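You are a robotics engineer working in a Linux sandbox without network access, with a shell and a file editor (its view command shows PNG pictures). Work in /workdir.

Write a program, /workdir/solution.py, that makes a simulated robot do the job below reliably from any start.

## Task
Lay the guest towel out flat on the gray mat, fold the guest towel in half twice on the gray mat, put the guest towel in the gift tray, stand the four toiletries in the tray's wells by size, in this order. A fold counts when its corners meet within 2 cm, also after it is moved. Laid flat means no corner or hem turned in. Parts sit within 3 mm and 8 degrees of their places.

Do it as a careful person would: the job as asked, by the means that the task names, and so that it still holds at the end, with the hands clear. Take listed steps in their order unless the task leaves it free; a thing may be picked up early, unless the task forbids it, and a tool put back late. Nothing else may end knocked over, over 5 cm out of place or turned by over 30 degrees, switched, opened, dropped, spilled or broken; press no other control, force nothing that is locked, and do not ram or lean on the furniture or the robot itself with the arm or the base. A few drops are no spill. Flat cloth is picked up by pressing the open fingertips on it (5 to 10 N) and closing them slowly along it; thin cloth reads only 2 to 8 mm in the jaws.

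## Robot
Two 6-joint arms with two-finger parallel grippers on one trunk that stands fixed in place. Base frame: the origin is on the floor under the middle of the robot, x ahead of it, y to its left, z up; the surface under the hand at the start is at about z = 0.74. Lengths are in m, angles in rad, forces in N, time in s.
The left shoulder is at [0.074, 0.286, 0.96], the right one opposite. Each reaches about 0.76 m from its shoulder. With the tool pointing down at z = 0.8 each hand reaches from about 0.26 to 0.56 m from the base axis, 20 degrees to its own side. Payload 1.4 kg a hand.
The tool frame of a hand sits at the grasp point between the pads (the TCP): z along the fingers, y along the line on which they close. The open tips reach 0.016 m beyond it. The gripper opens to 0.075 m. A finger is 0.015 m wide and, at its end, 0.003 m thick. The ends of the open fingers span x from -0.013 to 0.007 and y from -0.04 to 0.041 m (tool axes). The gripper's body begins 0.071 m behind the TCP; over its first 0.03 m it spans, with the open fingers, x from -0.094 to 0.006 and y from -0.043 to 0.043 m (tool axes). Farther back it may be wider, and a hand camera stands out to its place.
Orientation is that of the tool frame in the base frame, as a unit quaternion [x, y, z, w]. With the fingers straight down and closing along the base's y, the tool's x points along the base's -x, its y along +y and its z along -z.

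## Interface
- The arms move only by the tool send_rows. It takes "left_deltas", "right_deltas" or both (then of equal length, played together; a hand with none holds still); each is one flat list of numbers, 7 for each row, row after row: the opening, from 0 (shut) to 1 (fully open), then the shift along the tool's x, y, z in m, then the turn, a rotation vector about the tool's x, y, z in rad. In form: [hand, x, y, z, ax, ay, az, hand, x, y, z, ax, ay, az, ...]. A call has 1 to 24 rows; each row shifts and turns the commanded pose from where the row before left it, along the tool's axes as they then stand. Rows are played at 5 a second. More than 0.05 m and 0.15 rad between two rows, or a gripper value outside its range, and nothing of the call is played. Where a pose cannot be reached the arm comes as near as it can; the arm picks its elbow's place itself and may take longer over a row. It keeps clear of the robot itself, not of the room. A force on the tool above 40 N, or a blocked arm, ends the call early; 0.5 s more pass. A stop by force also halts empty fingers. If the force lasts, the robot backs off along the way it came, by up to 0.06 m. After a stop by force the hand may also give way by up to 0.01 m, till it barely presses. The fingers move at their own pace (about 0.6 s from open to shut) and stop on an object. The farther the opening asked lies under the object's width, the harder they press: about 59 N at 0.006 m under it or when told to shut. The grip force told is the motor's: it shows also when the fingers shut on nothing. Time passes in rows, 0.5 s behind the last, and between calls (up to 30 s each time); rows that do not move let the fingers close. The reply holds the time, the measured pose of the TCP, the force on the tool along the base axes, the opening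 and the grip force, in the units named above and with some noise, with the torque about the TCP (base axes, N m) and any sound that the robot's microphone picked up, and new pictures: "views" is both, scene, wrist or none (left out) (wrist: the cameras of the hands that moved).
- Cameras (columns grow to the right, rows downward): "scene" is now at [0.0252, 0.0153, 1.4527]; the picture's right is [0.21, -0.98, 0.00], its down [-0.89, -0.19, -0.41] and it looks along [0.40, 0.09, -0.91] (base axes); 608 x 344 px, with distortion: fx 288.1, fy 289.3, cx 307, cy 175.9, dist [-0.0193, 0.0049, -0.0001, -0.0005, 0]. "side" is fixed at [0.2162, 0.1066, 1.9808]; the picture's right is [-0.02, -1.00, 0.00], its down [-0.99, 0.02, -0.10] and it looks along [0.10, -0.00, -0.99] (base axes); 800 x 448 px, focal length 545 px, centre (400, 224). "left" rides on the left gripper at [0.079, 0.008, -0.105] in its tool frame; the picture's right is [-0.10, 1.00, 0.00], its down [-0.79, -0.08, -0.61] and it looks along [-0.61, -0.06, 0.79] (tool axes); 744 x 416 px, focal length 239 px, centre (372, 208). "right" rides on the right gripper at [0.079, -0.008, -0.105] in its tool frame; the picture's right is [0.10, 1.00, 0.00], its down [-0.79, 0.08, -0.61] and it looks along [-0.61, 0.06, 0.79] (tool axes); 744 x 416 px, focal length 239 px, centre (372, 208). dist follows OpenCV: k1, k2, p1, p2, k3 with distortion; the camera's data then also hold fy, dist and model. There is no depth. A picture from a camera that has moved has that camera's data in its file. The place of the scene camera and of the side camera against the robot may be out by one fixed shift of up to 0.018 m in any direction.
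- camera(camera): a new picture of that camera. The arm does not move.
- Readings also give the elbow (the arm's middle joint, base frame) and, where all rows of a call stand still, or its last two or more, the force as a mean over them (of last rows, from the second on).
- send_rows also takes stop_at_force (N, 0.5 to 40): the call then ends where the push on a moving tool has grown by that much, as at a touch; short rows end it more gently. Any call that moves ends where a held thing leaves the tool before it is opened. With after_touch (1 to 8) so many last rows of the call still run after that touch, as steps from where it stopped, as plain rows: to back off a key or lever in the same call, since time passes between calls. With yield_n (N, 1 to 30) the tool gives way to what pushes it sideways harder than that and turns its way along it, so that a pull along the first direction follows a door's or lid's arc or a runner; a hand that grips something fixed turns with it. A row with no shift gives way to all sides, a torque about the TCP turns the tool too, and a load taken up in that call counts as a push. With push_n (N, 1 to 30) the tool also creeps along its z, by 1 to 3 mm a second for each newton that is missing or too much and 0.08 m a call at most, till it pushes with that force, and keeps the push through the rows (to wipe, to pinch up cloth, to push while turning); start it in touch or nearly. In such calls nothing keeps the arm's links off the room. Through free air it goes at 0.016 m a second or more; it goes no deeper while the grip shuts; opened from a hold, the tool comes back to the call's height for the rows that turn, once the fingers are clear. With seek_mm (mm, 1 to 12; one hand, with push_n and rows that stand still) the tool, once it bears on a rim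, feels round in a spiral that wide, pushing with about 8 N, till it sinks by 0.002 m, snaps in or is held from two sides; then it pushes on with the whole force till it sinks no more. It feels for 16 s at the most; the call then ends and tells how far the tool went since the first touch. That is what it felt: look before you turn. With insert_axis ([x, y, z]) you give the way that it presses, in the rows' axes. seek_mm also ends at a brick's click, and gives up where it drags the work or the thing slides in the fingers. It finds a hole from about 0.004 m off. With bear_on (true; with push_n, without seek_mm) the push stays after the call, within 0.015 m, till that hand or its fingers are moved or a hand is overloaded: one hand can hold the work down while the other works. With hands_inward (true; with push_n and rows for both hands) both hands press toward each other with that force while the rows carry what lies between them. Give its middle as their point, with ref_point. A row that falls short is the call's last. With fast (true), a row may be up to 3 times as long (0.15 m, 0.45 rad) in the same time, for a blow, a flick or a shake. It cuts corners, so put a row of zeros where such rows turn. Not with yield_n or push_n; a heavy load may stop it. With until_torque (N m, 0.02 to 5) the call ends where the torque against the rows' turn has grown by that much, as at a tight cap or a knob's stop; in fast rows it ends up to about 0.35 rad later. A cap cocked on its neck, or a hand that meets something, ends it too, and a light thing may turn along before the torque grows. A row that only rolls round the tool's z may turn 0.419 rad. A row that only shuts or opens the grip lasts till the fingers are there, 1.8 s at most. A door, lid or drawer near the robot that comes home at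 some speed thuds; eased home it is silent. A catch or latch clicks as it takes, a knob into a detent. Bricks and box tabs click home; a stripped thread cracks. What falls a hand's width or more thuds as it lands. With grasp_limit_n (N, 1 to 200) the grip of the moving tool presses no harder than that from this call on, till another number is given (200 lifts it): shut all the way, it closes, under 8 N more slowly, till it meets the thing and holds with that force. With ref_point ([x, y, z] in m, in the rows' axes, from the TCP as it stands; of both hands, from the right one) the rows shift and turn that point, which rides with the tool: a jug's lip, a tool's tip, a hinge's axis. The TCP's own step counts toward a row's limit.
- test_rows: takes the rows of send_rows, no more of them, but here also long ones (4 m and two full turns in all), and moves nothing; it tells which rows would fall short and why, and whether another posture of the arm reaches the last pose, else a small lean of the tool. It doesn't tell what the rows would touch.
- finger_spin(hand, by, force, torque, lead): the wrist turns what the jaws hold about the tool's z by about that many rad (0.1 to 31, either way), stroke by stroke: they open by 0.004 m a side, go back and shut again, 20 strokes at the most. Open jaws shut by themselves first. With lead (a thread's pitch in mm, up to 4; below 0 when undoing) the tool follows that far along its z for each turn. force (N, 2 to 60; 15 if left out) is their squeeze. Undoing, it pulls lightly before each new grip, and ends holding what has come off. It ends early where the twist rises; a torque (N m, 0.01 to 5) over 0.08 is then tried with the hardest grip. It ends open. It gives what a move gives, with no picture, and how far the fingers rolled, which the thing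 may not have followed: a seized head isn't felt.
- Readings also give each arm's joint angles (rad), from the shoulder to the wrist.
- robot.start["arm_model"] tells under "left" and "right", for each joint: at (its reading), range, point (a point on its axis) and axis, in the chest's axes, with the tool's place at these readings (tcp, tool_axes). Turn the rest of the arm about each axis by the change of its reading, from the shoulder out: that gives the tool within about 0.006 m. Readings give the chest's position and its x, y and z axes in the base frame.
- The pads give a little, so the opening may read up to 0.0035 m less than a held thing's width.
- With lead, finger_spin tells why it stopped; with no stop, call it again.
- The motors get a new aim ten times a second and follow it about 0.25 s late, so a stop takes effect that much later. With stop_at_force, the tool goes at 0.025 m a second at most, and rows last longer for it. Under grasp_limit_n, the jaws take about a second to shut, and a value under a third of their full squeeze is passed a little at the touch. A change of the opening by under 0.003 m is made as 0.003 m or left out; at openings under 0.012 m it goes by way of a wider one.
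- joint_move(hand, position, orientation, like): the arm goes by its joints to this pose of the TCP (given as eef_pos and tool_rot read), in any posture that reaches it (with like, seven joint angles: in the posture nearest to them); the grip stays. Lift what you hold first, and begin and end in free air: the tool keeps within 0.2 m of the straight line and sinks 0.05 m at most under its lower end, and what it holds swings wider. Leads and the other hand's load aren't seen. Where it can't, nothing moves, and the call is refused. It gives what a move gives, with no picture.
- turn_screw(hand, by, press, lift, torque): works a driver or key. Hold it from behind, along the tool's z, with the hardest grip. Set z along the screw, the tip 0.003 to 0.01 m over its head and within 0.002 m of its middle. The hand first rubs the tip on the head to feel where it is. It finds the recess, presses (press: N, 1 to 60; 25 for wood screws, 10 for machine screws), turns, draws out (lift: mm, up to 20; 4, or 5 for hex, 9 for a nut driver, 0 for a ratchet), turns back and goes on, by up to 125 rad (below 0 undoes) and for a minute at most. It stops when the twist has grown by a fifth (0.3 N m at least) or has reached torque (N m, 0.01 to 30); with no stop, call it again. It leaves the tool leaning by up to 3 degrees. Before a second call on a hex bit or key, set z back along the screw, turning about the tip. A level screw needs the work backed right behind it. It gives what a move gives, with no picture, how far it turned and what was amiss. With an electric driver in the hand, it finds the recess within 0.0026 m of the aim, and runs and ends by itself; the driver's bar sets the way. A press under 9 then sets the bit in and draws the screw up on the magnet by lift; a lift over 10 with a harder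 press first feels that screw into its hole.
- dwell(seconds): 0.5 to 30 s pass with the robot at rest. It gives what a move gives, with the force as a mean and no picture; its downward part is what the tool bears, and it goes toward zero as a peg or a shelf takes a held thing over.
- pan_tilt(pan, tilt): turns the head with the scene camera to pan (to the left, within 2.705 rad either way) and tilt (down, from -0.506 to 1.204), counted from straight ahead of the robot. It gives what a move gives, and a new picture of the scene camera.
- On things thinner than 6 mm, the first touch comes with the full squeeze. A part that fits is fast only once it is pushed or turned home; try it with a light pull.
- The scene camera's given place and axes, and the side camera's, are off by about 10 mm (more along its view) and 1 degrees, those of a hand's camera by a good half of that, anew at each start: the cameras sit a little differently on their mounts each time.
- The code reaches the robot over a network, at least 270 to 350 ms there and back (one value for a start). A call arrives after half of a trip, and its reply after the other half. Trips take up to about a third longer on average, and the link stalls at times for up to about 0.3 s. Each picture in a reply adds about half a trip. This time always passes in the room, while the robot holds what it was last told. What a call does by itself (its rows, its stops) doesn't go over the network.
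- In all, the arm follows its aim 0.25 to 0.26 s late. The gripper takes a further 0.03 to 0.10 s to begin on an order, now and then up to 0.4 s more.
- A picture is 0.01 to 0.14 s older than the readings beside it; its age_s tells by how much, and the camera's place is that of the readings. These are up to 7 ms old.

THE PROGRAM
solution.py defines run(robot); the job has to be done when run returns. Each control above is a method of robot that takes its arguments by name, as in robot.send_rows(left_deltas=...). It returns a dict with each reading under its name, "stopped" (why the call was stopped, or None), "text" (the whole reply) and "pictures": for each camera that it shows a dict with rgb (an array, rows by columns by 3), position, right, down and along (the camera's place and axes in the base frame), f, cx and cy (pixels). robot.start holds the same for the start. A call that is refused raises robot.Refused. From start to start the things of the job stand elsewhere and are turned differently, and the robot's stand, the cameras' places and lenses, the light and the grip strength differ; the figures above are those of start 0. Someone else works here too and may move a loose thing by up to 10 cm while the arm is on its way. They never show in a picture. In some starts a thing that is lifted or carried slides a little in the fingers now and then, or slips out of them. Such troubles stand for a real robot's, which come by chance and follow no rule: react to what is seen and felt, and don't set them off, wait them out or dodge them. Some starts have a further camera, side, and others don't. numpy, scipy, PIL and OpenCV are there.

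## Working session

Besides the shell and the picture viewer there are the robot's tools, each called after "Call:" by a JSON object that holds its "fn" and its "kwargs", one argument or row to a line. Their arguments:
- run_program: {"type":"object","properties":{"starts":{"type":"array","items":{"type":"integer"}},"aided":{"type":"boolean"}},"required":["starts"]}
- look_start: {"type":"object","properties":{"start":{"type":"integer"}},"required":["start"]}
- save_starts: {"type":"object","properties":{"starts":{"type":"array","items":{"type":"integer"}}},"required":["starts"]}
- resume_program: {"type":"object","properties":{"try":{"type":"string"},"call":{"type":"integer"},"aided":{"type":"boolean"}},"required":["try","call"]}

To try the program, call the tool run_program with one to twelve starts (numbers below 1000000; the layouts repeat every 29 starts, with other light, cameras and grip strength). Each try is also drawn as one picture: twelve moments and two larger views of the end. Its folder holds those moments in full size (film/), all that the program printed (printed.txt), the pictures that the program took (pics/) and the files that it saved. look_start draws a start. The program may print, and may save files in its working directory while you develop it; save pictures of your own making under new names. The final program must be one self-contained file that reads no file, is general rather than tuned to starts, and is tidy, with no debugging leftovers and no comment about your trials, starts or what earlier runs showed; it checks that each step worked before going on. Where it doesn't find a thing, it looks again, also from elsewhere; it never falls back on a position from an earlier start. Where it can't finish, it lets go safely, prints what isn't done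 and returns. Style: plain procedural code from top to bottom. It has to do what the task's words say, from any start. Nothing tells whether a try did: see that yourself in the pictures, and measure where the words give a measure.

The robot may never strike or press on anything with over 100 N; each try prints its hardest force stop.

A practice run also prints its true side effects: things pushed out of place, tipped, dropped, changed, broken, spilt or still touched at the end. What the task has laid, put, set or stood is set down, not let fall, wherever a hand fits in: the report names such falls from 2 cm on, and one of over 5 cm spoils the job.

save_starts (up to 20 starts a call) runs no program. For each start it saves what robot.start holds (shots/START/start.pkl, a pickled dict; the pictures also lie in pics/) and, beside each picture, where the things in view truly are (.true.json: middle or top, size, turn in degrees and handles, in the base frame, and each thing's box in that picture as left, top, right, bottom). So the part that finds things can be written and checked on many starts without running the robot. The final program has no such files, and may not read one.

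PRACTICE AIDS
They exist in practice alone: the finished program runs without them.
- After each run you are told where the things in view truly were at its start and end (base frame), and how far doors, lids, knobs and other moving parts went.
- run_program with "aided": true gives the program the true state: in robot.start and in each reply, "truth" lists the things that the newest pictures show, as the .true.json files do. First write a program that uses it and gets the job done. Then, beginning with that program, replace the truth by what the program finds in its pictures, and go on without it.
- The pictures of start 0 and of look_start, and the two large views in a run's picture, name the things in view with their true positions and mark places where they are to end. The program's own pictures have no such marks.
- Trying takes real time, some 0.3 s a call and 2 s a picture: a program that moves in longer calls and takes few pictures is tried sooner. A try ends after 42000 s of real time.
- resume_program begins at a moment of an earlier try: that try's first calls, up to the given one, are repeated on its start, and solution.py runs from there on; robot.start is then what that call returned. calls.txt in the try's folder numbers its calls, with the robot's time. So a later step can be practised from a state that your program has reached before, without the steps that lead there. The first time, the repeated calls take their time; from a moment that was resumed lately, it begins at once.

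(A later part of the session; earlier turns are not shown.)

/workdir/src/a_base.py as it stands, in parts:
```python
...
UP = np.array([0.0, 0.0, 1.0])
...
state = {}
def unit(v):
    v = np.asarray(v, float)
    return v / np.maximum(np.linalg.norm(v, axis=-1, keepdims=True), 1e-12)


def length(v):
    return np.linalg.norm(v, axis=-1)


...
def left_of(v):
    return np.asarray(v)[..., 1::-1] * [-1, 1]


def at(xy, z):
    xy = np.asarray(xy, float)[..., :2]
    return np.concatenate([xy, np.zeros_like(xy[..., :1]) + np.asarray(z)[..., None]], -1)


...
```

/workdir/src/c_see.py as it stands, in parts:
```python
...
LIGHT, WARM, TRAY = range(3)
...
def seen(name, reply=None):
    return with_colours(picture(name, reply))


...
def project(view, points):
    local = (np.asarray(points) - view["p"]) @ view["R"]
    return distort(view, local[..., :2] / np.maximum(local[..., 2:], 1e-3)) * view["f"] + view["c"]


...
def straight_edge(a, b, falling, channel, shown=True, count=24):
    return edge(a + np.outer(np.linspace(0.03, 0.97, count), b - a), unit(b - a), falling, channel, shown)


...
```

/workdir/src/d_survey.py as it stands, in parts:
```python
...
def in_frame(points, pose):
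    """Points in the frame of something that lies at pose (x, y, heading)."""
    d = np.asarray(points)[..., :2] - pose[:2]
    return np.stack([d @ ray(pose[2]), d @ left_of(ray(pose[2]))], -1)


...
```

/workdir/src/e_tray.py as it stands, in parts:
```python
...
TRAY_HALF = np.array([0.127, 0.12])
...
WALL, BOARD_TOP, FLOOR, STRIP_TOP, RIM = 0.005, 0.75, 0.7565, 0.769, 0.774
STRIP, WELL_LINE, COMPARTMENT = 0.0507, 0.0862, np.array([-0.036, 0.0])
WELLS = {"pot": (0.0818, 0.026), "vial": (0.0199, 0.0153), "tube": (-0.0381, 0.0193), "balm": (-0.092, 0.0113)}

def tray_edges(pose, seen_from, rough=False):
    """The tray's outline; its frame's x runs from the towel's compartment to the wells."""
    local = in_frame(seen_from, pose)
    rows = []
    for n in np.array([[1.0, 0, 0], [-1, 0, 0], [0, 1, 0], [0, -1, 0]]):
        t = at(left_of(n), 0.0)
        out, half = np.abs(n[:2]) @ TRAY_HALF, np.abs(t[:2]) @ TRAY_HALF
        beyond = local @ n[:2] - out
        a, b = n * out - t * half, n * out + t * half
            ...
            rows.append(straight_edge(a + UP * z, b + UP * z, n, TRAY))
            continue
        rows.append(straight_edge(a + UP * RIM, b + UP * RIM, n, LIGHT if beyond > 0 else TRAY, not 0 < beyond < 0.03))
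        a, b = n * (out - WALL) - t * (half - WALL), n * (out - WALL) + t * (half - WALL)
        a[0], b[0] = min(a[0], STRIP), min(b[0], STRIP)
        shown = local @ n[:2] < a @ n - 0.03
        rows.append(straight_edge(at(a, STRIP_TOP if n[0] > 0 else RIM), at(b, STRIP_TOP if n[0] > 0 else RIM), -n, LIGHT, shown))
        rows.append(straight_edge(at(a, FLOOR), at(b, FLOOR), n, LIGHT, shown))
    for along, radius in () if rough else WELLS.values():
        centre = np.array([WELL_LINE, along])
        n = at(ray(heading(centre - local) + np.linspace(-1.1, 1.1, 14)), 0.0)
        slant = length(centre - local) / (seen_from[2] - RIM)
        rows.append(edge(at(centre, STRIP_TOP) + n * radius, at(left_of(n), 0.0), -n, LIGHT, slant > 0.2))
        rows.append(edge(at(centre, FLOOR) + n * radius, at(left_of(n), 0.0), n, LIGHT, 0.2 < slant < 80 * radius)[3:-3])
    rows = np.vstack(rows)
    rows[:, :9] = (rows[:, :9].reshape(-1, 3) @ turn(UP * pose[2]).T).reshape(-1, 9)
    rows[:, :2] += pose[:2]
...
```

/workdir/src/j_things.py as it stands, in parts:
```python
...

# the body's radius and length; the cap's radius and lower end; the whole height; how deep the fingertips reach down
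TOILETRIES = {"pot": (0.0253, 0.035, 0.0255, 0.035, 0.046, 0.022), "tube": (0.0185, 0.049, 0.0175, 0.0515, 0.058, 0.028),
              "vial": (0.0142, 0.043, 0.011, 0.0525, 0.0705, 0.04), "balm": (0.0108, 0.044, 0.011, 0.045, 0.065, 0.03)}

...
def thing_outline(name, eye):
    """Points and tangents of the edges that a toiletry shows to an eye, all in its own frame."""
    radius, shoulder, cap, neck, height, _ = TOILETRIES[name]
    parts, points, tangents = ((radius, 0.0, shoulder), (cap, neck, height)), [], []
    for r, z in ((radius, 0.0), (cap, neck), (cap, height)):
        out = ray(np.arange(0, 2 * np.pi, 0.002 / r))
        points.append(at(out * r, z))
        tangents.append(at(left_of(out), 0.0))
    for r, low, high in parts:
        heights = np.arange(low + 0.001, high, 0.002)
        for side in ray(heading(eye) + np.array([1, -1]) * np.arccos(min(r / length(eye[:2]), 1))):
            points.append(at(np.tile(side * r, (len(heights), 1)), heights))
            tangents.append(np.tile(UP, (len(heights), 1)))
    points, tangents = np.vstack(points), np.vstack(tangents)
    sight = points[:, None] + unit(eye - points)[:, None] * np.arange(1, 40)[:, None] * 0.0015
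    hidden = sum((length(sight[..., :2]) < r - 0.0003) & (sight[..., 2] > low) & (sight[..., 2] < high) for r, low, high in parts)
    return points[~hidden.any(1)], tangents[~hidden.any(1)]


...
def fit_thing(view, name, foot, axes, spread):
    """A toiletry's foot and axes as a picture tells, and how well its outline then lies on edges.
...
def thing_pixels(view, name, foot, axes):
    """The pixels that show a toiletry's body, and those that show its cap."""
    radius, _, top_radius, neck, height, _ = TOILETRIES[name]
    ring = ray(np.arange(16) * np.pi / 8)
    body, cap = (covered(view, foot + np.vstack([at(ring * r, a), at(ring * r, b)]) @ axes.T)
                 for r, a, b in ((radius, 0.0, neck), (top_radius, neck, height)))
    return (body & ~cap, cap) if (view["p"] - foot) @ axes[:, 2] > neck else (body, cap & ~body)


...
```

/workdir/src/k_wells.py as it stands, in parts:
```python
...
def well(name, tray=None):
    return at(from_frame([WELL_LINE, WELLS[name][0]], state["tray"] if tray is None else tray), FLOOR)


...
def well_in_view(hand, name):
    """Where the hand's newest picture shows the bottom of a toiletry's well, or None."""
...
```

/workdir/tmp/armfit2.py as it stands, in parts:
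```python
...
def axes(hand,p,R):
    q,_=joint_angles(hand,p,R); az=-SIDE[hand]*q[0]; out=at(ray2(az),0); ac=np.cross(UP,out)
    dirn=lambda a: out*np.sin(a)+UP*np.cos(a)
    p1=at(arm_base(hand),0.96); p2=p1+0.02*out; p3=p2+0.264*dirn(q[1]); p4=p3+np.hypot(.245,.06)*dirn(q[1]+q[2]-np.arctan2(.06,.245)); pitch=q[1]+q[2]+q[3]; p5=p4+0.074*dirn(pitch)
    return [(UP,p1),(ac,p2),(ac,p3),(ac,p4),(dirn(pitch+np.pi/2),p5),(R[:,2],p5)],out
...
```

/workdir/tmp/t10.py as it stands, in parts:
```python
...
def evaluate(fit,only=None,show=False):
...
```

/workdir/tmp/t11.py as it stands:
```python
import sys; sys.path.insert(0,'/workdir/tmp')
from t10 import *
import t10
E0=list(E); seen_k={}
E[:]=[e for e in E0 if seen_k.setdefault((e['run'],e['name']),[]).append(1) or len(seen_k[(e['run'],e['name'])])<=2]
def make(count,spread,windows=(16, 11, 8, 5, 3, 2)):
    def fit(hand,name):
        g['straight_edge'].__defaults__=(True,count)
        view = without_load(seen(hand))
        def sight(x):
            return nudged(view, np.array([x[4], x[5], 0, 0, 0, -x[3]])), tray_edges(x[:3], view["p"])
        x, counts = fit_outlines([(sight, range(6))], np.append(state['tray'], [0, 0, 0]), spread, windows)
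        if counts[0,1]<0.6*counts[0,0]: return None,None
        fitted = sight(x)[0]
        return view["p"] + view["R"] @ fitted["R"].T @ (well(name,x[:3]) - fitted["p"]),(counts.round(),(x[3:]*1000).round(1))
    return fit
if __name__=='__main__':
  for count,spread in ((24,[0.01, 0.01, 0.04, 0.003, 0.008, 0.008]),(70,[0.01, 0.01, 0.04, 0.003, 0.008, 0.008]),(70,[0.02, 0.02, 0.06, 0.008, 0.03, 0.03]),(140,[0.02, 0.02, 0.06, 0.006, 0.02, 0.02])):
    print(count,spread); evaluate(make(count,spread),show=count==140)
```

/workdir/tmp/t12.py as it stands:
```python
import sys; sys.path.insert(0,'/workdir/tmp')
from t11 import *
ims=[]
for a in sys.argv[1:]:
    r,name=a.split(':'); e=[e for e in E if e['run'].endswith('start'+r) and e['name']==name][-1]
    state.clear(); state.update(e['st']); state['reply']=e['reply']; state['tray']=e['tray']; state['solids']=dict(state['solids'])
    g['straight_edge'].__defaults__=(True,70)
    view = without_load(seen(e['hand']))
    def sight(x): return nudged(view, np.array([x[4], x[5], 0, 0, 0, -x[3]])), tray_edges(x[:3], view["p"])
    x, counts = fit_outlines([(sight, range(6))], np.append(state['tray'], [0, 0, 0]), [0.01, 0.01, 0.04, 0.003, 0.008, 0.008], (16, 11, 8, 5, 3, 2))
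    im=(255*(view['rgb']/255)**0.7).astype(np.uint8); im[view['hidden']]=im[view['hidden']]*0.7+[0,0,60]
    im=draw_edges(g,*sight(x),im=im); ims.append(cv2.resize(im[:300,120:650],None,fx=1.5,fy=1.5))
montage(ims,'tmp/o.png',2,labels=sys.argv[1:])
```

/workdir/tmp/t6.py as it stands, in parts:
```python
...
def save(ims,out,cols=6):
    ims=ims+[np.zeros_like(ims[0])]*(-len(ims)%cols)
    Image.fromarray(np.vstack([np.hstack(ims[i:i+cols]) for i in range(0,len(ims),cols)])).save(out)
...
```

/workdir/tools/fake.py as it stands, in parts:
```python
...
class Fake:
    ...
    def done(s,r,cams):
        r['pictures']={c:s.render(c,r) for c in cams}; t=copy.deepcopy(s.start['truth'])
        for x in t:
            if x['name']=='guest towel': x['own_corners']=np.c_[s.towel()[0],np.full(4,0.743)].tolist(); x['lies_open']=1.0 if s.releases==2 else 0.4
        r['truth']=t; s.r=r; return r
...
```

View /workdir/tmp/o.png

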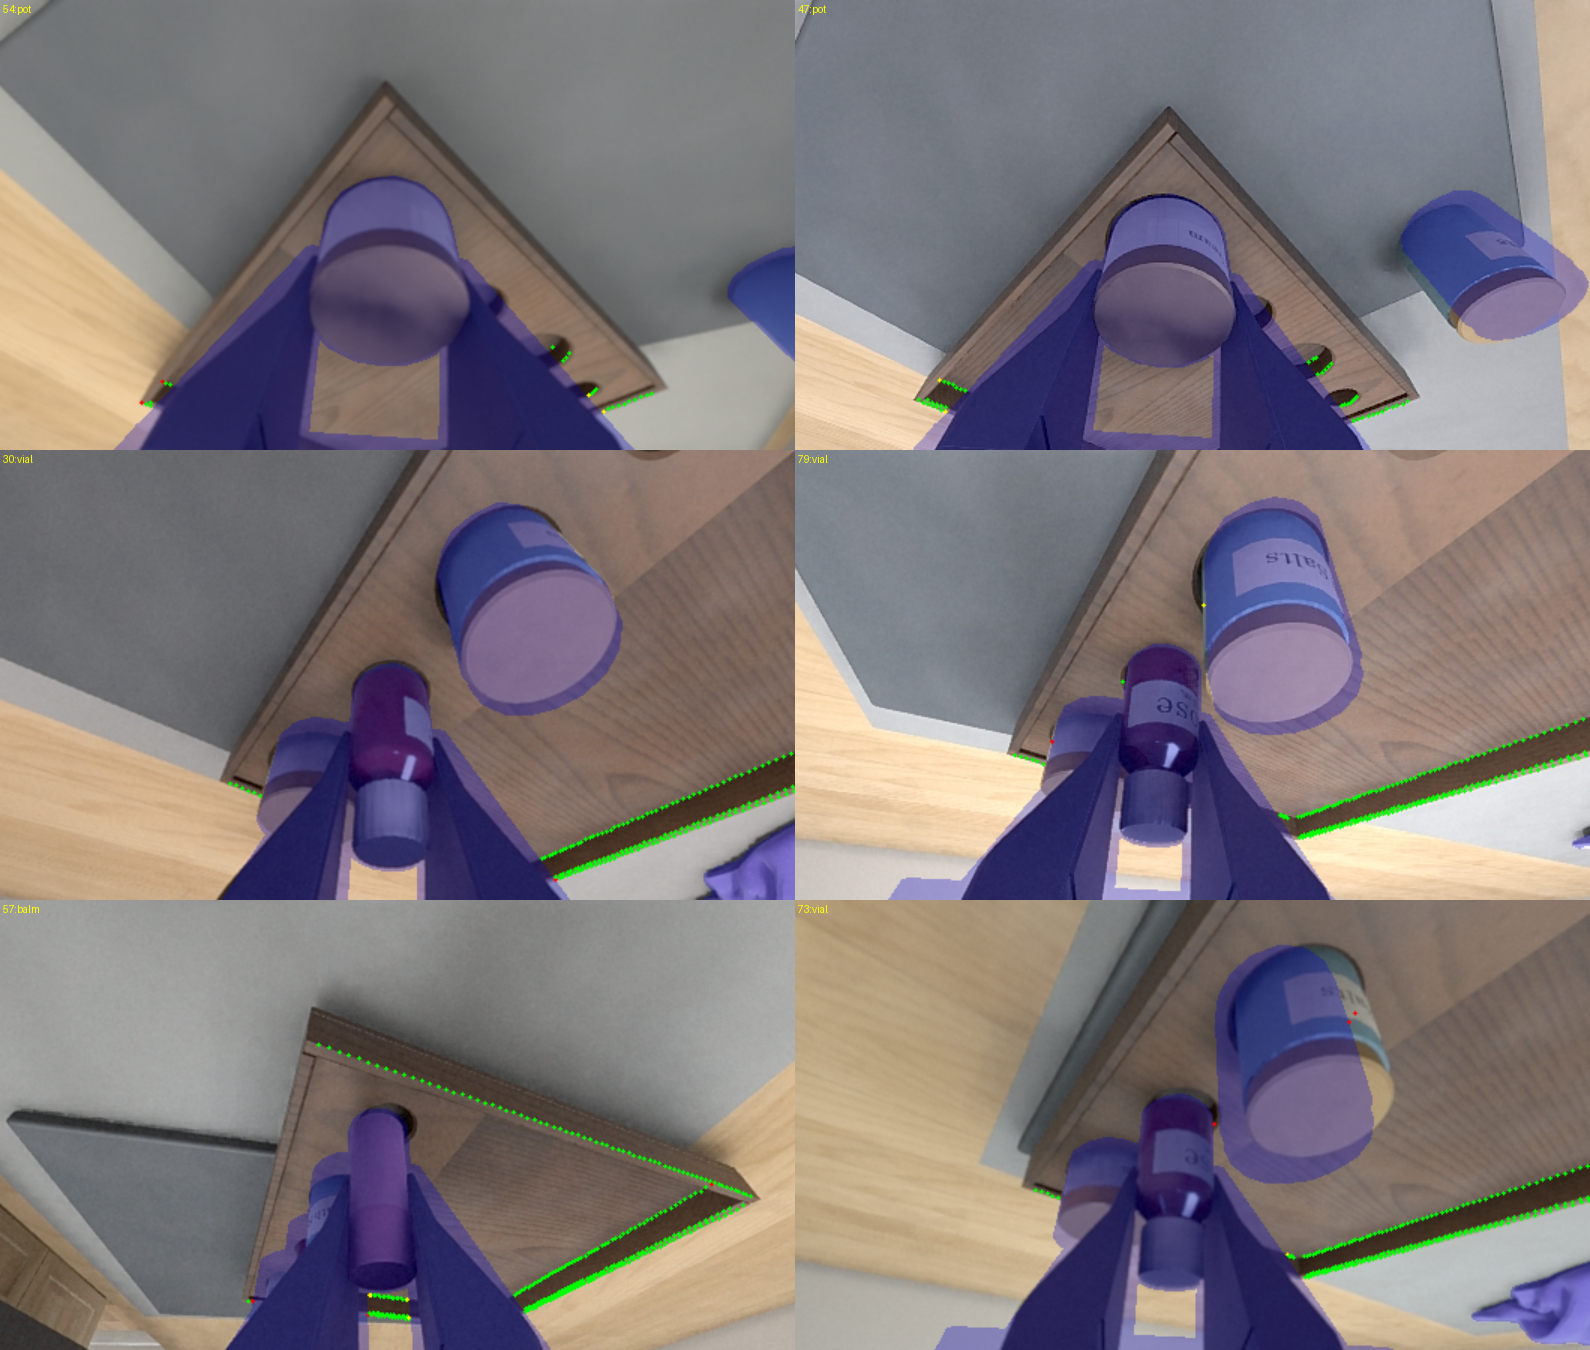

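```bash
cd /workdir; python - <<'E'
s=open('src/e_tray.py').read()
old=s[s.index("def tray_edges"):s.index("    for along, radius in ()")]
new='''def tray_edges(pose, seen_from):
    """The tray's outline; its frame's x runs from the towel's compartment to the wells."""
    local = in_frame(seen_from, pose)
    count = 24 if seen_from[2] > 1.2 else 48
    rows = []
    for n in np.array([[1.0, 0, 0], [-1, 0, 0], [0, 1, 0], [0, -1, 0]]):
        t = at(left_of(n), 0.0)
        out, half = np.abs(n[:2]) @ TRAY_HALF, np.abs(t[:2]) @ TRAY_HALF
        beyond = local @ n[:2] - out
        a, b = n * out - t * half, n * out + t * half
        z = BOARD_TOP if beyond > 0 else RIM
        rows.append(straight_edge(at(a, z), at(b, z), n, TRAY, beyond < 0.03 or count > 24, count))
        rows.append(straight_edge(at(a, RIM), at(b, RIM), n, LIGHT, beyond > 0.03, count))
        a, b = n * (out - WALL) - t * (half - WALL), n * (out - WALL) + t * (half - WALL)
        a[0], b[0] = min(a[0], STRIP), min(b[0], STRIP)
        shown, top = local @ n[:2] < a @ n - 0.03, STRIP_TOP if n[0] > 0 else RIM
        rows.append(straight_edge(at(a, top), at(b, top), -n, LIGHT, shown))
        rows.append(straight_edge(at(a, FLOOR), at(b, FLOOR), n, LIGHT, shown))
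'''
s=s.replace(old,new).replace("for along, radius in () if rough else WELLS.values():","for along, radius in WELLS.values():")
open('src/e_tray.py','w').write(s)
E
grep -n "rough" src/*.py | head; sed -i 's/^        g\[.straight_edge.\].*$//' tmp/t11.py; sed -i "s/^    g\['straight_edge'\].*$//" tmp/t12.py; sed -i 's/^  for count,spread in .*$/  for count,spread in ((24,[0.01, 0.01, 0.04, 0.003, 0.008, 0.008]),(140,[0.015, 0.015, 0.05, 0.005, 0.012, 0.012])):/' tmp/t11.py; python tmp/t11.py 2>&1 | grep -v Warn | cut -c1-150;  python tmp/t12.py 54:pot 47:pot 30:vial 79:vial 57:balm 73:vial
```

```text
src/e_tray.py:64:    rough, score = best_match([brown], grid, pattern, 0.2, np.radians(np.arange(0, 90, 3)))
src/e_tray.py:67:    fits = [fit_tray(view, rough + [0, 0, k * np.pi / 2], (6, 4, 3, 2)) for k in range(4)]
24 [0.01, 0.01, 0.04, 0.003, 0.008, 0.008]
pot mean [-0.6  0.5  0. ] sd [1.  0.6 0.9] max [2.3 1.6 1.9]
tube mean [-0.2  0.2  0.6] sd [0.8 1.  0.9] max [1.7 2.6 2.7]
vial mean [-2.2  0.9 -0.8] sd [1.  1.2 0.9] max [3.5 3.  1.6]
balm mean [-0.7 -0.1 -0.2] sd [0.5 0.6 0.7] max [1.5 1.2 1.1]
140 [0.015, 0.015, 0.05, 0.005, 0.012, 0.012]
('4', 'pot') 2/2 [-0.2 -0.1  1.2] [0.1 0.  0.3] [(array([[182., 170.]]), array([0.5, 5.4, 0.9]))]
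('4', 'tube') 2/2 [-0.7 -0.3 -0.7] [0.4 0.2 0.1] [(array([[160., 146.]]), array([-4.7,  0.6, -5.7]))]
('4', 'vial') 2/2 [-3.2 -0.8 -1.5] [0.2 0.1 0.1] [(array([[136., 121.]]), array([-3.7, -2.1, -8.9]))]
('4', 'balm') 2/2 [-1.4 -0.8 -0.6] [0.4 0.3 0. ] [(array([[86., 77.]]), array([-4.9,  4.6, -6.1]))]
('13', 'pot') 2/2 [-2.3 -0.1 -1.1] [0.2 0.2 0.3] [(array([[164., 162.]]), array([ -1.8,   4. , -12.7]))]
('13', 'tube') 2/2 [ 0.  -0.   0.4] [0.2 0.2 0. ] [(array([[177., 176.]]), array([  0.3,  -0.9, -10.6]))]
('13', 'vial') 2/2 [-3.4  1.  -1.6] [0.3 0.4 0.4] [(array([[215., 187.]]), array([  0.1,   2.6, -14.4]))]
('13', 'balm') 1/1 [-0.9  0.3 -0. ] [0. 0. 0.] [(array([[274., 231.]]), array([ 2.7, -2.7, -5.2]))]
('30', 'pot') 2/2 [-1.1  0.9  0.6] [0.  0.2 0.1] [(array([[121., 113.]]), array([-4.5, -0.7, -5.5]))]
('30', 'tube') 2/2 [-0.7  1.   1.1] [0.  0.1 0.2] [(array([[203., 199.]]), array([-0.9, -1.6, -8.7]))]
('30', 'vial') 2/2 [-2.2  1.8 -1.8] [0.1 0.4 0. ] [(array([[165., 136.]]), array([-0.9,  5.2, -4.8]))]
('30', 'balm') 2/2 [-0.   0.2  1.4] [0.2 0.1 0.2] [(array([[233., 225.]]), array([ -1.6, -10.5,  -0.2]))]
('47', 'pot') 2/2 [ 2.2 -0.6  0.1] [0.6 0.1 0.4] [(array([[170., 137.]]), array([ -0.9,   3. , -12.2]))]
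('47', 'tube') 1/1 [-0.8 -1.3 -0.6] [0. 0. 0.] [(array([[292., 237.]]), array([ 2.1,  8.1, -7.1]))]
('47', 'vial') 2/2 [-0.9 -1.   1.7] [0.  2.  0.5] [(array([[201., 195.]]), array([-5.6, -1. ,  5.7]))]
('47', 'balm') 2/2 [-0.4 -0.4 -0.8] [0.  0.3 0.5] [(array([[245., 241.]]), array([-0.7, 10.7,  0.2]))]
('49', 'pot') 2/2 [-1.6  0.2  0.3] [0.1 0.1 0.2] [(array([[165., 163.]]), array([-2.9,  4. , -9.5]))]
('49', 'tube') 2/2 [-0.   0.1  0.7] [0.6 0.3 0.6] [(array([[182., 181.]]), array([-2.5,  1.4, -5.1]))]
('49', 'vial') 2/2 [-3.   1.2 -1.3] [0.1 0.4 0. ] [(array([[197., 170.]]), array([-2.3,  0.8, -8.7]))]
('49', 'balm') 2/2 [-1.2 -0.5 -0.7] [0.2 0.1 0.1] [(array([[247., 241.]]), array([-1.3, -1.4, -3.1]))]
('54', 'pot') 2/2 [0.7 0.9 0.1] [0.3 0.1 0.1] [(array([[112., 112.]]), array([-2.2, -2.8, -5. ]))]
('54', 'tube') 2/2 [-0.4  0.2  0.5] [0.3 0.3 0.2] [(array([[202., 198.]]), array([ 1.7,  7.3, -7.2]))]
('57', 'pot') 2/2 [ 1.1 -0.4  1.5] [0.3 0.3 0.5] [(array([[162., 155.]]), array([ -4.3, -11.9,   1.5]))]
('57', 'tube') 2/2 [-0.5 -0.8 -0.1] [0.2 0.5 0. ] [(array([[279., 238.]]), array([  1. ,   1.6, -10.1]))]
('57', 'vial') 2/2 [-1.7 -0.4 -0.5] [0.2 0.2 0.5] [(array([[141., 134.]]), array([ -3.3, -11.3,  -9.8]))]
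('57', 'balm') 2/2 [ 0.2 -1.2  0.2] [0.1 0.1 0.2] [(array([[245., 238.]]), array([-3.2, 10.7, -3.3]))]
('70', 'pot') 2/2 [-1.2  0.2 -1.6] [0.1 0.3 0.2] [(array([[155., 151.]]), array([-1.1,  1.8, -8.2]))]
('70', 'tube') 2/2 [1.7 1.3 2.6] [1.1 0.1 1. ] [(array([[200., 189.]]), array([ 1.7,  6.7, -1.5]))]
('70', 'vial') 2/2 [-0.5  1.7 -0.5] [0.  0.1 0.2] [(array([[220., 211.]]), array([-1.4, -2.8, -4.4]))]
('70', 'balm') 2/2 [-1.   0.2  0.9] [0.5 0.2 0.1] [(array([[214., 203.]]), array([-0.7, -6.9,  0.4]))]
('73', 'pot') 2/2 [-0.8  0.8  1.2] [0.8 0.  0.4] [(array([[185., 169.]]), array([ -7.8,   1.8, -15.7]))]
('73', 'tube') 2/2 [-1.3  0.2 -0.6] [0.  0.2 0. ] [(array([[169., 164.]]), array([ 2.4,  4.1, -4. ]))]
('73', 'vial') 2/2 [-2.8  0.8 -0.4] [0.6 0.3 0.2] [(array([[177., 148.]]), array([ -5.4,   4.2, -13.7]))]
('73', 'balm') 2/2 [-0.7 -0.6 -0.2] [0.2 0.2 0.4] [(array([[250., 217.]]), array([-1.2, -0.1, -5.9]))]
('79', 'pot') 2/2 [-1.4  0.6  0.2] [0.  0.  0.5] [(array([[169., 163.]]), array([-2.1,  6.4, -9. ]))]
('79', 'tube') 2/2 [0.9 2.7 1.7] [0.4 1.2 0.4] [(array([[202., 185.]]), array([-2.8,  1.7, -3.9]))]
('79', 'vial') 2/2 [-2.1  2.7 -0.6] [0.4 0.7 0.2] [(array([[192., 166.]]), array([ -0.6,   7.5, -11.1]))]
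('79', 'balm') 2/2 [0.  0.4 1.8] [0.1 0.  0.1] [(array([[195., 189.]]), array([-2.3, -4.9,  1. ]))]
('83', 'pot') 2/2 [0.6 1.6 0.6] [0.5 0.3 0. ] [(array([[183., 139.]]), array([-2.8, -2.9, -6.5]))]
('83', 'tube') 2/2 [-0.5  0.3  1. ] [0.3 0.  0.7] [(array([[157., 154.]]), array([ 0.3,  1.9, -3.2]))]
('126', 'pot') 2/2 [-0.1  0.9  1.2] [0.1 0.4 0. ] [(array([[160., 148.]]), array([ -4.2, -14.6,  -1.2]))]
('126', 'tube') 2/2 [ 0.3 -0.5  0.8] [0.2 0.1 0.4] [(array([[174., 158.]]), array([ -2.8,   2.4, -10. ]))]
('126', 'vial') 2/2 [-1.1  1.4 -1.9] [0.3 0.3 0.2] [(array([[188., 183.]]), array([ 0.6,  9.3, -7.7]))]
('126', 'balm') 2/2 [-0.6  0.6 -0.5] [0.5 0.1 0. ] [(array([[182., 168.]]), array([-0.9, 11.2, -7.1]))]
pot mean [-0.4  0.4  0.4] sd [1.3 0.6 0.9] max [2.3 1.6 1.6]
tube mean [-0.2  0.2  0.6] sd [0.8 1.  0.9] max [1.7 2.7 2.6]
vial mean [-2.1  0.8 -0.8] sd [1.  1.2 1. ] max [3.4 2.7 1.9]
balm mean [-0.6 -0.2  0.1] sd [0.5 0.6 0.9] max [1.4 1.2 1.8]
```

```bash
cd /workdir; cat > tmp/t13.py <<'E'
import sys; sys.path.insert(0,'/workdir/tmp')
from t11 import *
name=sys.argv[1]; ims=[]; done=set()
for e in E:
    if e['name']!=name or e['run'] in done: continue
    done.add(e['run'])
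    state.clear(); state.update(e['st']); state['reply']=e['reply']; state['tray']=e['tray']; state['solids']=dict(state['solids'])
    Y=np.array([*e['Y']['centre'][:2],np.radians(e['Y']['yaw'])]); true=np.array(e['T']['centre'])-well(name,Y)
    bottom=well_in_view(e['hand'],name); foot,axes=state['things'][name]; view=seen(e['hand'])
    def dr(foot,axes,text):
        P,T=thing_outline(name,(view['p']-foot)@axes); px=project(view,foot+P@axes.T)
        c=project(view,state['things'][name][0]+axes[:,2]*0.04).astype(int); im=(255*(view['rgb']/255)**0.6).astype(np.uint8)
        im=cv2.resize(im[c[1]-85:c[1]+85,c[0]-40:c[0]+40],None,fx=3,fy=3,interpolation=cv2.INTER_CUBIC)
        for p in px: cv2.circle(im,tuple(((p-c+[40,85])*3+1).round().astype(int)),1,(0,255,0),-1)
        cv2.putText(im,text,(2,12),0,0.42,(255,255,0),1); return im
    ims+=[dr(foot,axes,e['run']+' fit'),dr(bottom+true-UP*TOILETRIES[name][4]/2,np.eye(3),'true %s'%e['T']['tilt'])]
save(ims[:12],'tmp/o.png')
E
python tmp/t13.py vial
```

```text
(no output)
```

View /workdir/tmp/o.png

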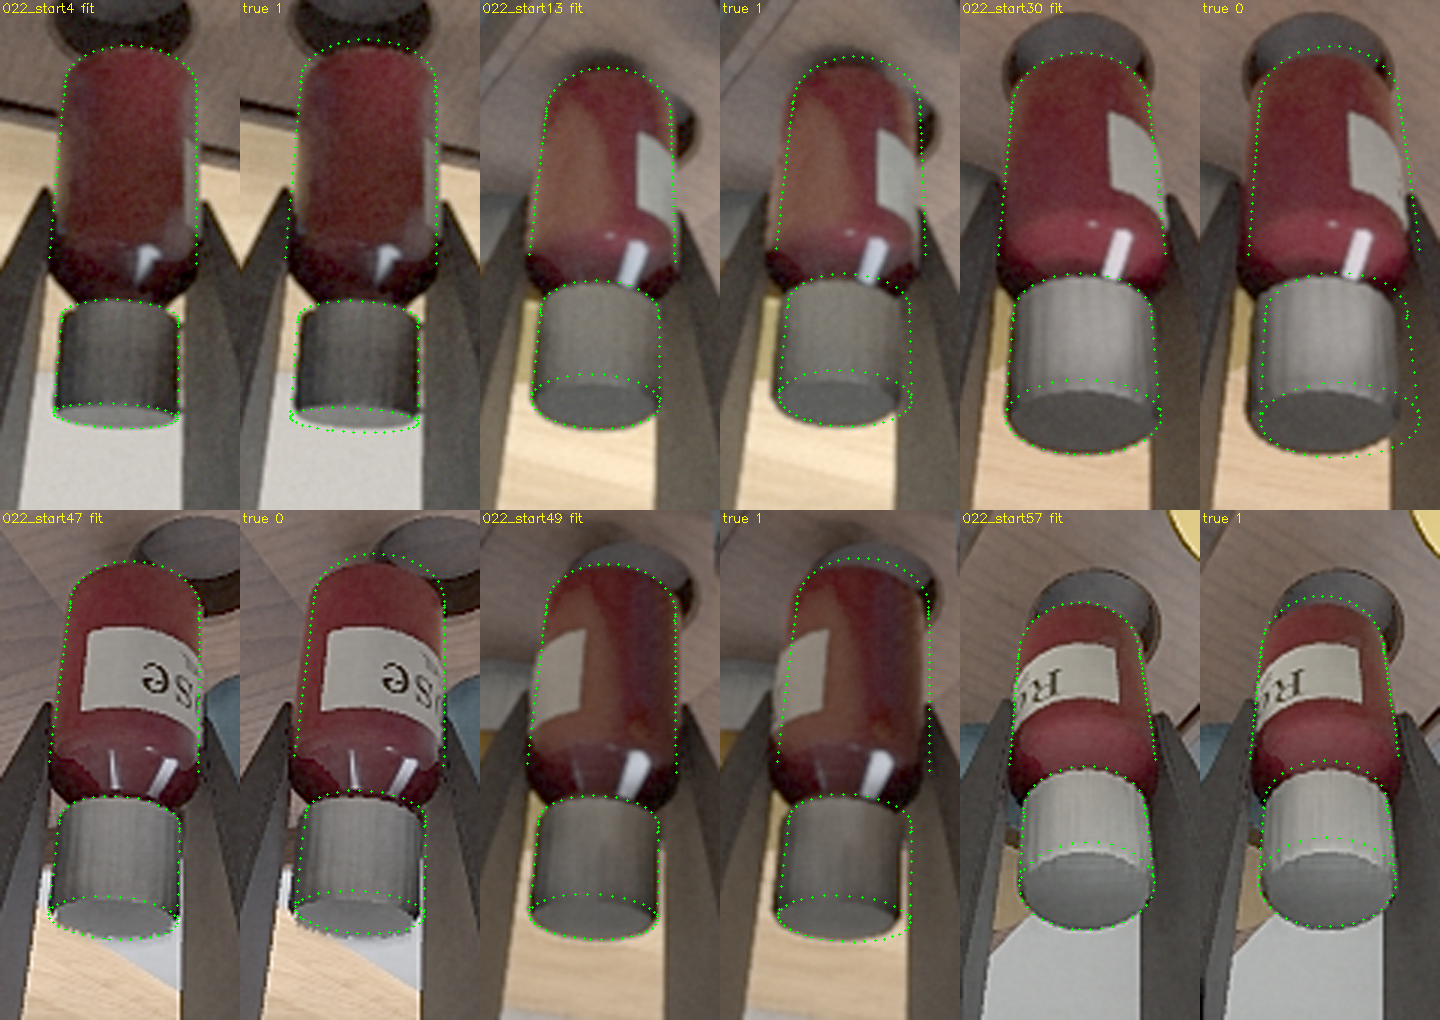

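```bash
cd /workdir; python - <<'E'
s=open('src/j_things.py').read()
s=s.replace('''# the body's radius and length; the cap's radius and lower end; the whole height; how deep the fingertips reach down
TOILETRIES = {"pot": (0.0253, 0.035, 0.0255, 0.035, 0.046, 0.022), "tube": (0.0185, 0.049, 0.0175, 0.0515, 0.058, 0.028),
              "vial": (0.0142, 0.043, 0.011, 0.0525, 0.0705, 0.04), "balm": (0.0108, 0.044, 0.011, 0.045, 0.065, 0.03)}''',
'''# the body's radius and length; the cap's radius and lower end; the whole height; how deep the fingertips reach down;
# how high the foot's rounded edge shows
TOILETRIES = {"pot": (0.0253, 0.035, 0.0255, 0.035, 0.046, 0.022, 0.0),
              "tube": (0.0185, 0.049, 0.0175, 0.0515, 0.058, 0.028, 0.0),
              "vial": (0.0142, 0.043, 0.011, 0.0525, 0.0705, 0.04, 0.002),
              "balm": (0.0108, 0.044, 0.011, 0.045, 0.065, 0.03, 0.0)}''')
s=s.replace("radius, shoulder, cap, neck, height, _ = TOILETRIES[name]\n    parts, points, tangents = ((radius, 0.0, shoulder),","radius, shoulder, cap, neck, height, _, heel = TOILETRIES[name]\n    parts, points, tangents = ((radius, heel, shoulder),")
s=s.replace("for r, z in ((radius, 0.0), (cap, neck)","for r, z in ((radius, heel), (cap, neck)")
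s=s.replace("radius, _, top_radius, neck, height, _ = TOILETRIES[name]","radius, _, top_radius, neck, height = TOILETRIES[name][:5]")
open('src/j_things.py','w').write(s)
E
cat > tmp/t14.py <<'E'
import sys; sys.path.insert(0,'/workdir/tmp')
from t11 import *
name=sys.argv[1]; C=[]
for e in E:
    if e['name']!=name: continue
    state.clear(); state.update(e['st']); state['reply']=e['reply']; state['tray']=e['tray']; state['solids']=dict(state['solids'])
    Y=np.array([*e['Y']['centre'][:2],np.radians(e['Y']['yaw'])]); true=np.array(e['T']['centre'])-well(name,Y)
    if length(true[:2])>0.02: continue
    bottom=well_in_view(e['hand'],name)
    if bottom is None: continue
    C.append((seen(e['hand']),state['things'][name],bottom+true,e['T']['tilt']))
base=TOILETRIES[name]
for ch in eval(sys.argv[2]):
    t=list(base)
    for k,v in ch.items(): t[k]=v
    TOILETRIES[name]=tuple(t); D=[]
    for view,(foot,axes),mid,tilt in C:
        R=view['tool'][1]; xr=unit(at(R[:,0],0.0))
        f,a,ag=fit_thing(view,name,foot,axes,np.array([0.004, 0.001, 0.004, 0.01, 0.02])); d=f+a[:,2]*base[4]/2-mid
        D.append([d@xr*1000,d@at(left_of(xr),0.0)*1000,d[2]*1000,ag*10])
    print(name,ch,np.mean(D,0).round(1),np.std(D,0).round(1))
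E
(python tmp/t14.py vial "[{6:0},{6:0.002},{6:0.003},{6:0.002,4:0.070,2:0.0108},{6:0.002,0:0.0139},{6:0.003,4:0.070,2:0.0107,0:0.014},{6:0.002,4:0.070,2:0.0105,3:0.053,0:0.014}]" > tmp/o1.txt & (python tmp/t14.py pot "[{6:0},{6:0.001}]"; python tmp/t14.py balm "[{6:0},{6:0.001}]";python tmp/t14.py tube "[{6:0},{6:0.001}]") > tmp/o2.txt; wait); cat tmp/o1.txt tmp/o2.txt
```

```text
vial {6: 0} [-2.2  0.9 -0.8  5.9] [1.  1.4 0.9 0.3]
vial {6: 0.002} [-0.8  1.  -0.3  6. ] [0.9 1.4 0.9 0.4]
vial {6: 0.003} [-0.2  1.  -0.1  5.9] [0.9 1.4 0.9 0.3]
vial {6: 0.002, 4: 0.07, 2: 0.0108} [0.1 1.  0.6 6. ] [0.8 1.4 0.9 0.3]
vial {6: 0.002, 0: 0.0139} [-0.4  1.  -0.2  5.9] [0.9 1.4 0.9 0.3]
vial {6: 0.003, 4: 0.07, 2: 0.0107, 0: 0.014} [1.3 1.1 1.1 6. ] [0.8 1.4 0.9 0.3]
vial {6: 0.002, 4: 0.07, 2: 0.0105, 3: 0.053, 0: 0.014} [1.3 1.1 1.3 5.8] [0.8 1.4 1.1 0.3]
pot {6: 0} [-0.5  0.5  0.   7.5] [1.1 0.7 1.  0.4]
pot {6: 0.001} [-0.   0.5  0.3  7.5] [1.1 0.7 0.9 0.4]
balm {6: 0} [-0.8 -0.2 -0.3  7.9] [0.6 0.6 0.7 0.3]
balm {6: 0.001} [-0.3 -0.2 -0.1  7.9] [0.6 0.6 0.8 0.3]
tube {6: 0} [-0.   0.3  0.8  7.7] [1.1 1.  1.4 0.4]
tube {6: 0.001} [0.4 0.3 1.  7.8] [1.  1.  1.3 0.4]
```

```bash
cd /workdir; python - <<'E'
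s=open('src/j_things.py').read()
s=s.replace("0.046, 0.022, 0.0)","0.046, 0.022, 0.001)").replace("0.011, 0.0525, 0.0705, 0.04, 0.002)","0.0108, 0.0525, 0.07, 0.04, 0.002)").replace("0.065, 0.03, 0.0)","0.065, 0.03, 0.001)")
open('src/j_things.py','w').write(s)
E
cat > tmp/t15.py <<'E'
import sys; sys.path.insert(0,'/workdir/tmp')
from t11 import *
import copy
# refit held with the current model
for e in E:
    state.clear(); state.update(e['st']); state['reply']=e['reply']; name=e['name']
    e['st']['things']={**state['things'],name:fit_thing(seen(e['hand']),name,*state['things'][name],np.array([0.004, 0.001, 0.004, 0.01, 0.02]))[:2]}
src=open('/workdir/src/e_tray.py').read(); src2=open('/workdir/src/c_see.py').read()
V={'base':[],'near only':[("beyond < 0.03 or count > 24","beyond < 0.03")],'z+1.5':[("z = BOARD_TOP if beyond","z = BOARD_TOP + 0.0015 if beyond")],
 'near only z+1.5':[("beyond < 0.03 or count > 24","beyond < 0.03"),("z = BOARD_TOP if beyond","z = BOARD_TOP + 0.0015 if beyond")],
 'near .06':[("beyond < 0.03 or count > 24","beyond < 0.06")],'light>.012':[("LIGHT, beyond > 0.03","LIGHT, beyond > 0.012")],'light>.012 only':[("LIGHT, beyond > 0.03","LIGHT, beyond > 0.015"),("beyond < 0.03 or count > 24","beyond < 0.015")]}
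for k in list(V)[int(sys.argv[1])::2]:
    s=src
    for a,b in V[k]: assert a in s; s=s.replace(a,b)
    exec(s,g); globals()['tray_edges']=g['tray_edges']
    import t11; t11.tray_edges=g['tray_edges']
    print(k); evaluate(make(0,[0.015, 0.015, 0.05, 0.005, 0.012, 0.012]))
E
(python tmp/t15.py 0 > tmp/o1.txt & python tmp/t15.py 1 > tmp/o2.txt; wait); cat tmp/o1.txt tmp/o2.txt
```

```text
base
pot mean [0.2 0.4 0.6] sd [1.2 0.6 0.9] max [2.5 1.6 1.7]
tube mean [-0.1  0.2  0.7] sd [1.  1.  1.3] max [2.7 2.7 4.3]
vial mean [0.2 1.  0.3] sd [0.7 1.2 1. ] max [1.7 2.8 2.6]
balm mean [-0.1 -0.2  0.3] sd [0.5 0.6 0.9] max [1.  1.3 2. ]
z+1.5
pot mean [-0.1  0.4  0.5] sd [1.  0.6 0.8] max [2.  1.6 1.7]
tube mean [-0.1  0.2  0.6] sd [1.  1.  1.3] max [2.6 2.4 4.2]
vial mean [0.2 0.8 0.2] sd [0.7 1.1 0.9] max [1.6 2.6 2.4]
balm mean [-0.4 -0.1  0.1] sd [0.6 0.5 1.1] max [1.1 1.  1.8]
near .06
pot mean [0.2 0.4 0.6] sd [1.2 0.6 0.9] max [2.5 1.6 1.7]
tube mean [-0.1  0.2  0.7] sd [1.  1.  1.3] max [2.7 2.7 4.3]
vial mean [0.2 1.  0.3] sd [0.7 1.2 1. ] max [1.7 2.8 2.6]
balm mean [-0.7 -0.1 -0.2] sd [0.8 0.6 1.1] max [1.8 1.1 2. ]
light>.012 only
pot mean [-0.8  0.5  0.1] sd [0.5 0.5 0.8] max [1.8 1.7 1.5]
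tube mean [-0.4  0.1  0.4] sd [0.9 0.7 1.2] max [2.2 1.6 3.8]
vial mean [0.  0.7 0. ] sd [0.6 1.1 0.7] max [0.9 3.2 1.1]
balm mean [-0.9 -0.  -0.7] sd [0.7 0.6 0.6] max [1.8 1.1 1.6]
near only
pot mean [-0.   0.4  0.5] sd [1.  0.6 0.8] max [1.8 1.7 1.5]
tube mean [-0.2  0.2  0.7] sd [1.  0.8 1.3] max [2.7 1.6 4.3]
vial mean [0.2 0.9 0.2] sd [0.7 1.1 1. ] max [1.7 2.8 2.6]
balm mean [-0.9 -0.  -0.7] sd [0.7 0.6 0.6] max [1.8 1.1 1.6]
near only z+1.5
pot mean [-0.3  0.5  0.4] sd [0.8 0.6 0.8] max [1.8 1.6 1.5]
tube mean [-0.2  0.1  0.6] sd [0.9 0.8 1.2] max [2.6 1.5 4.2]
vial mean [0.1 0.8 0.2] sd [0.7 1.1 0.9] max [1.6 2.6 2.4]
balm mean [-0.9 -0.  -0.7] sd [0.6 0.6 0.6] max [1.8 1.1 1.6]
light>.012
pot mean [-0.3  0.6  0.8] sd [0.8 0.6 1.2] max [1.8 1.9 3.1]
tube mean [-0.3  0.1  0.4] sd [0.9 0.7 1.2] max [2.4 1.5 4. ]
vial mean [0.  0.5 0.3] sd [0.7 1.  0.8] max [1.1 2.1 1.9]
balm mean [-0.1 -0.2  0.3] sd [0.5 0.6 0.9] max [1.  1.3 2. ]
```

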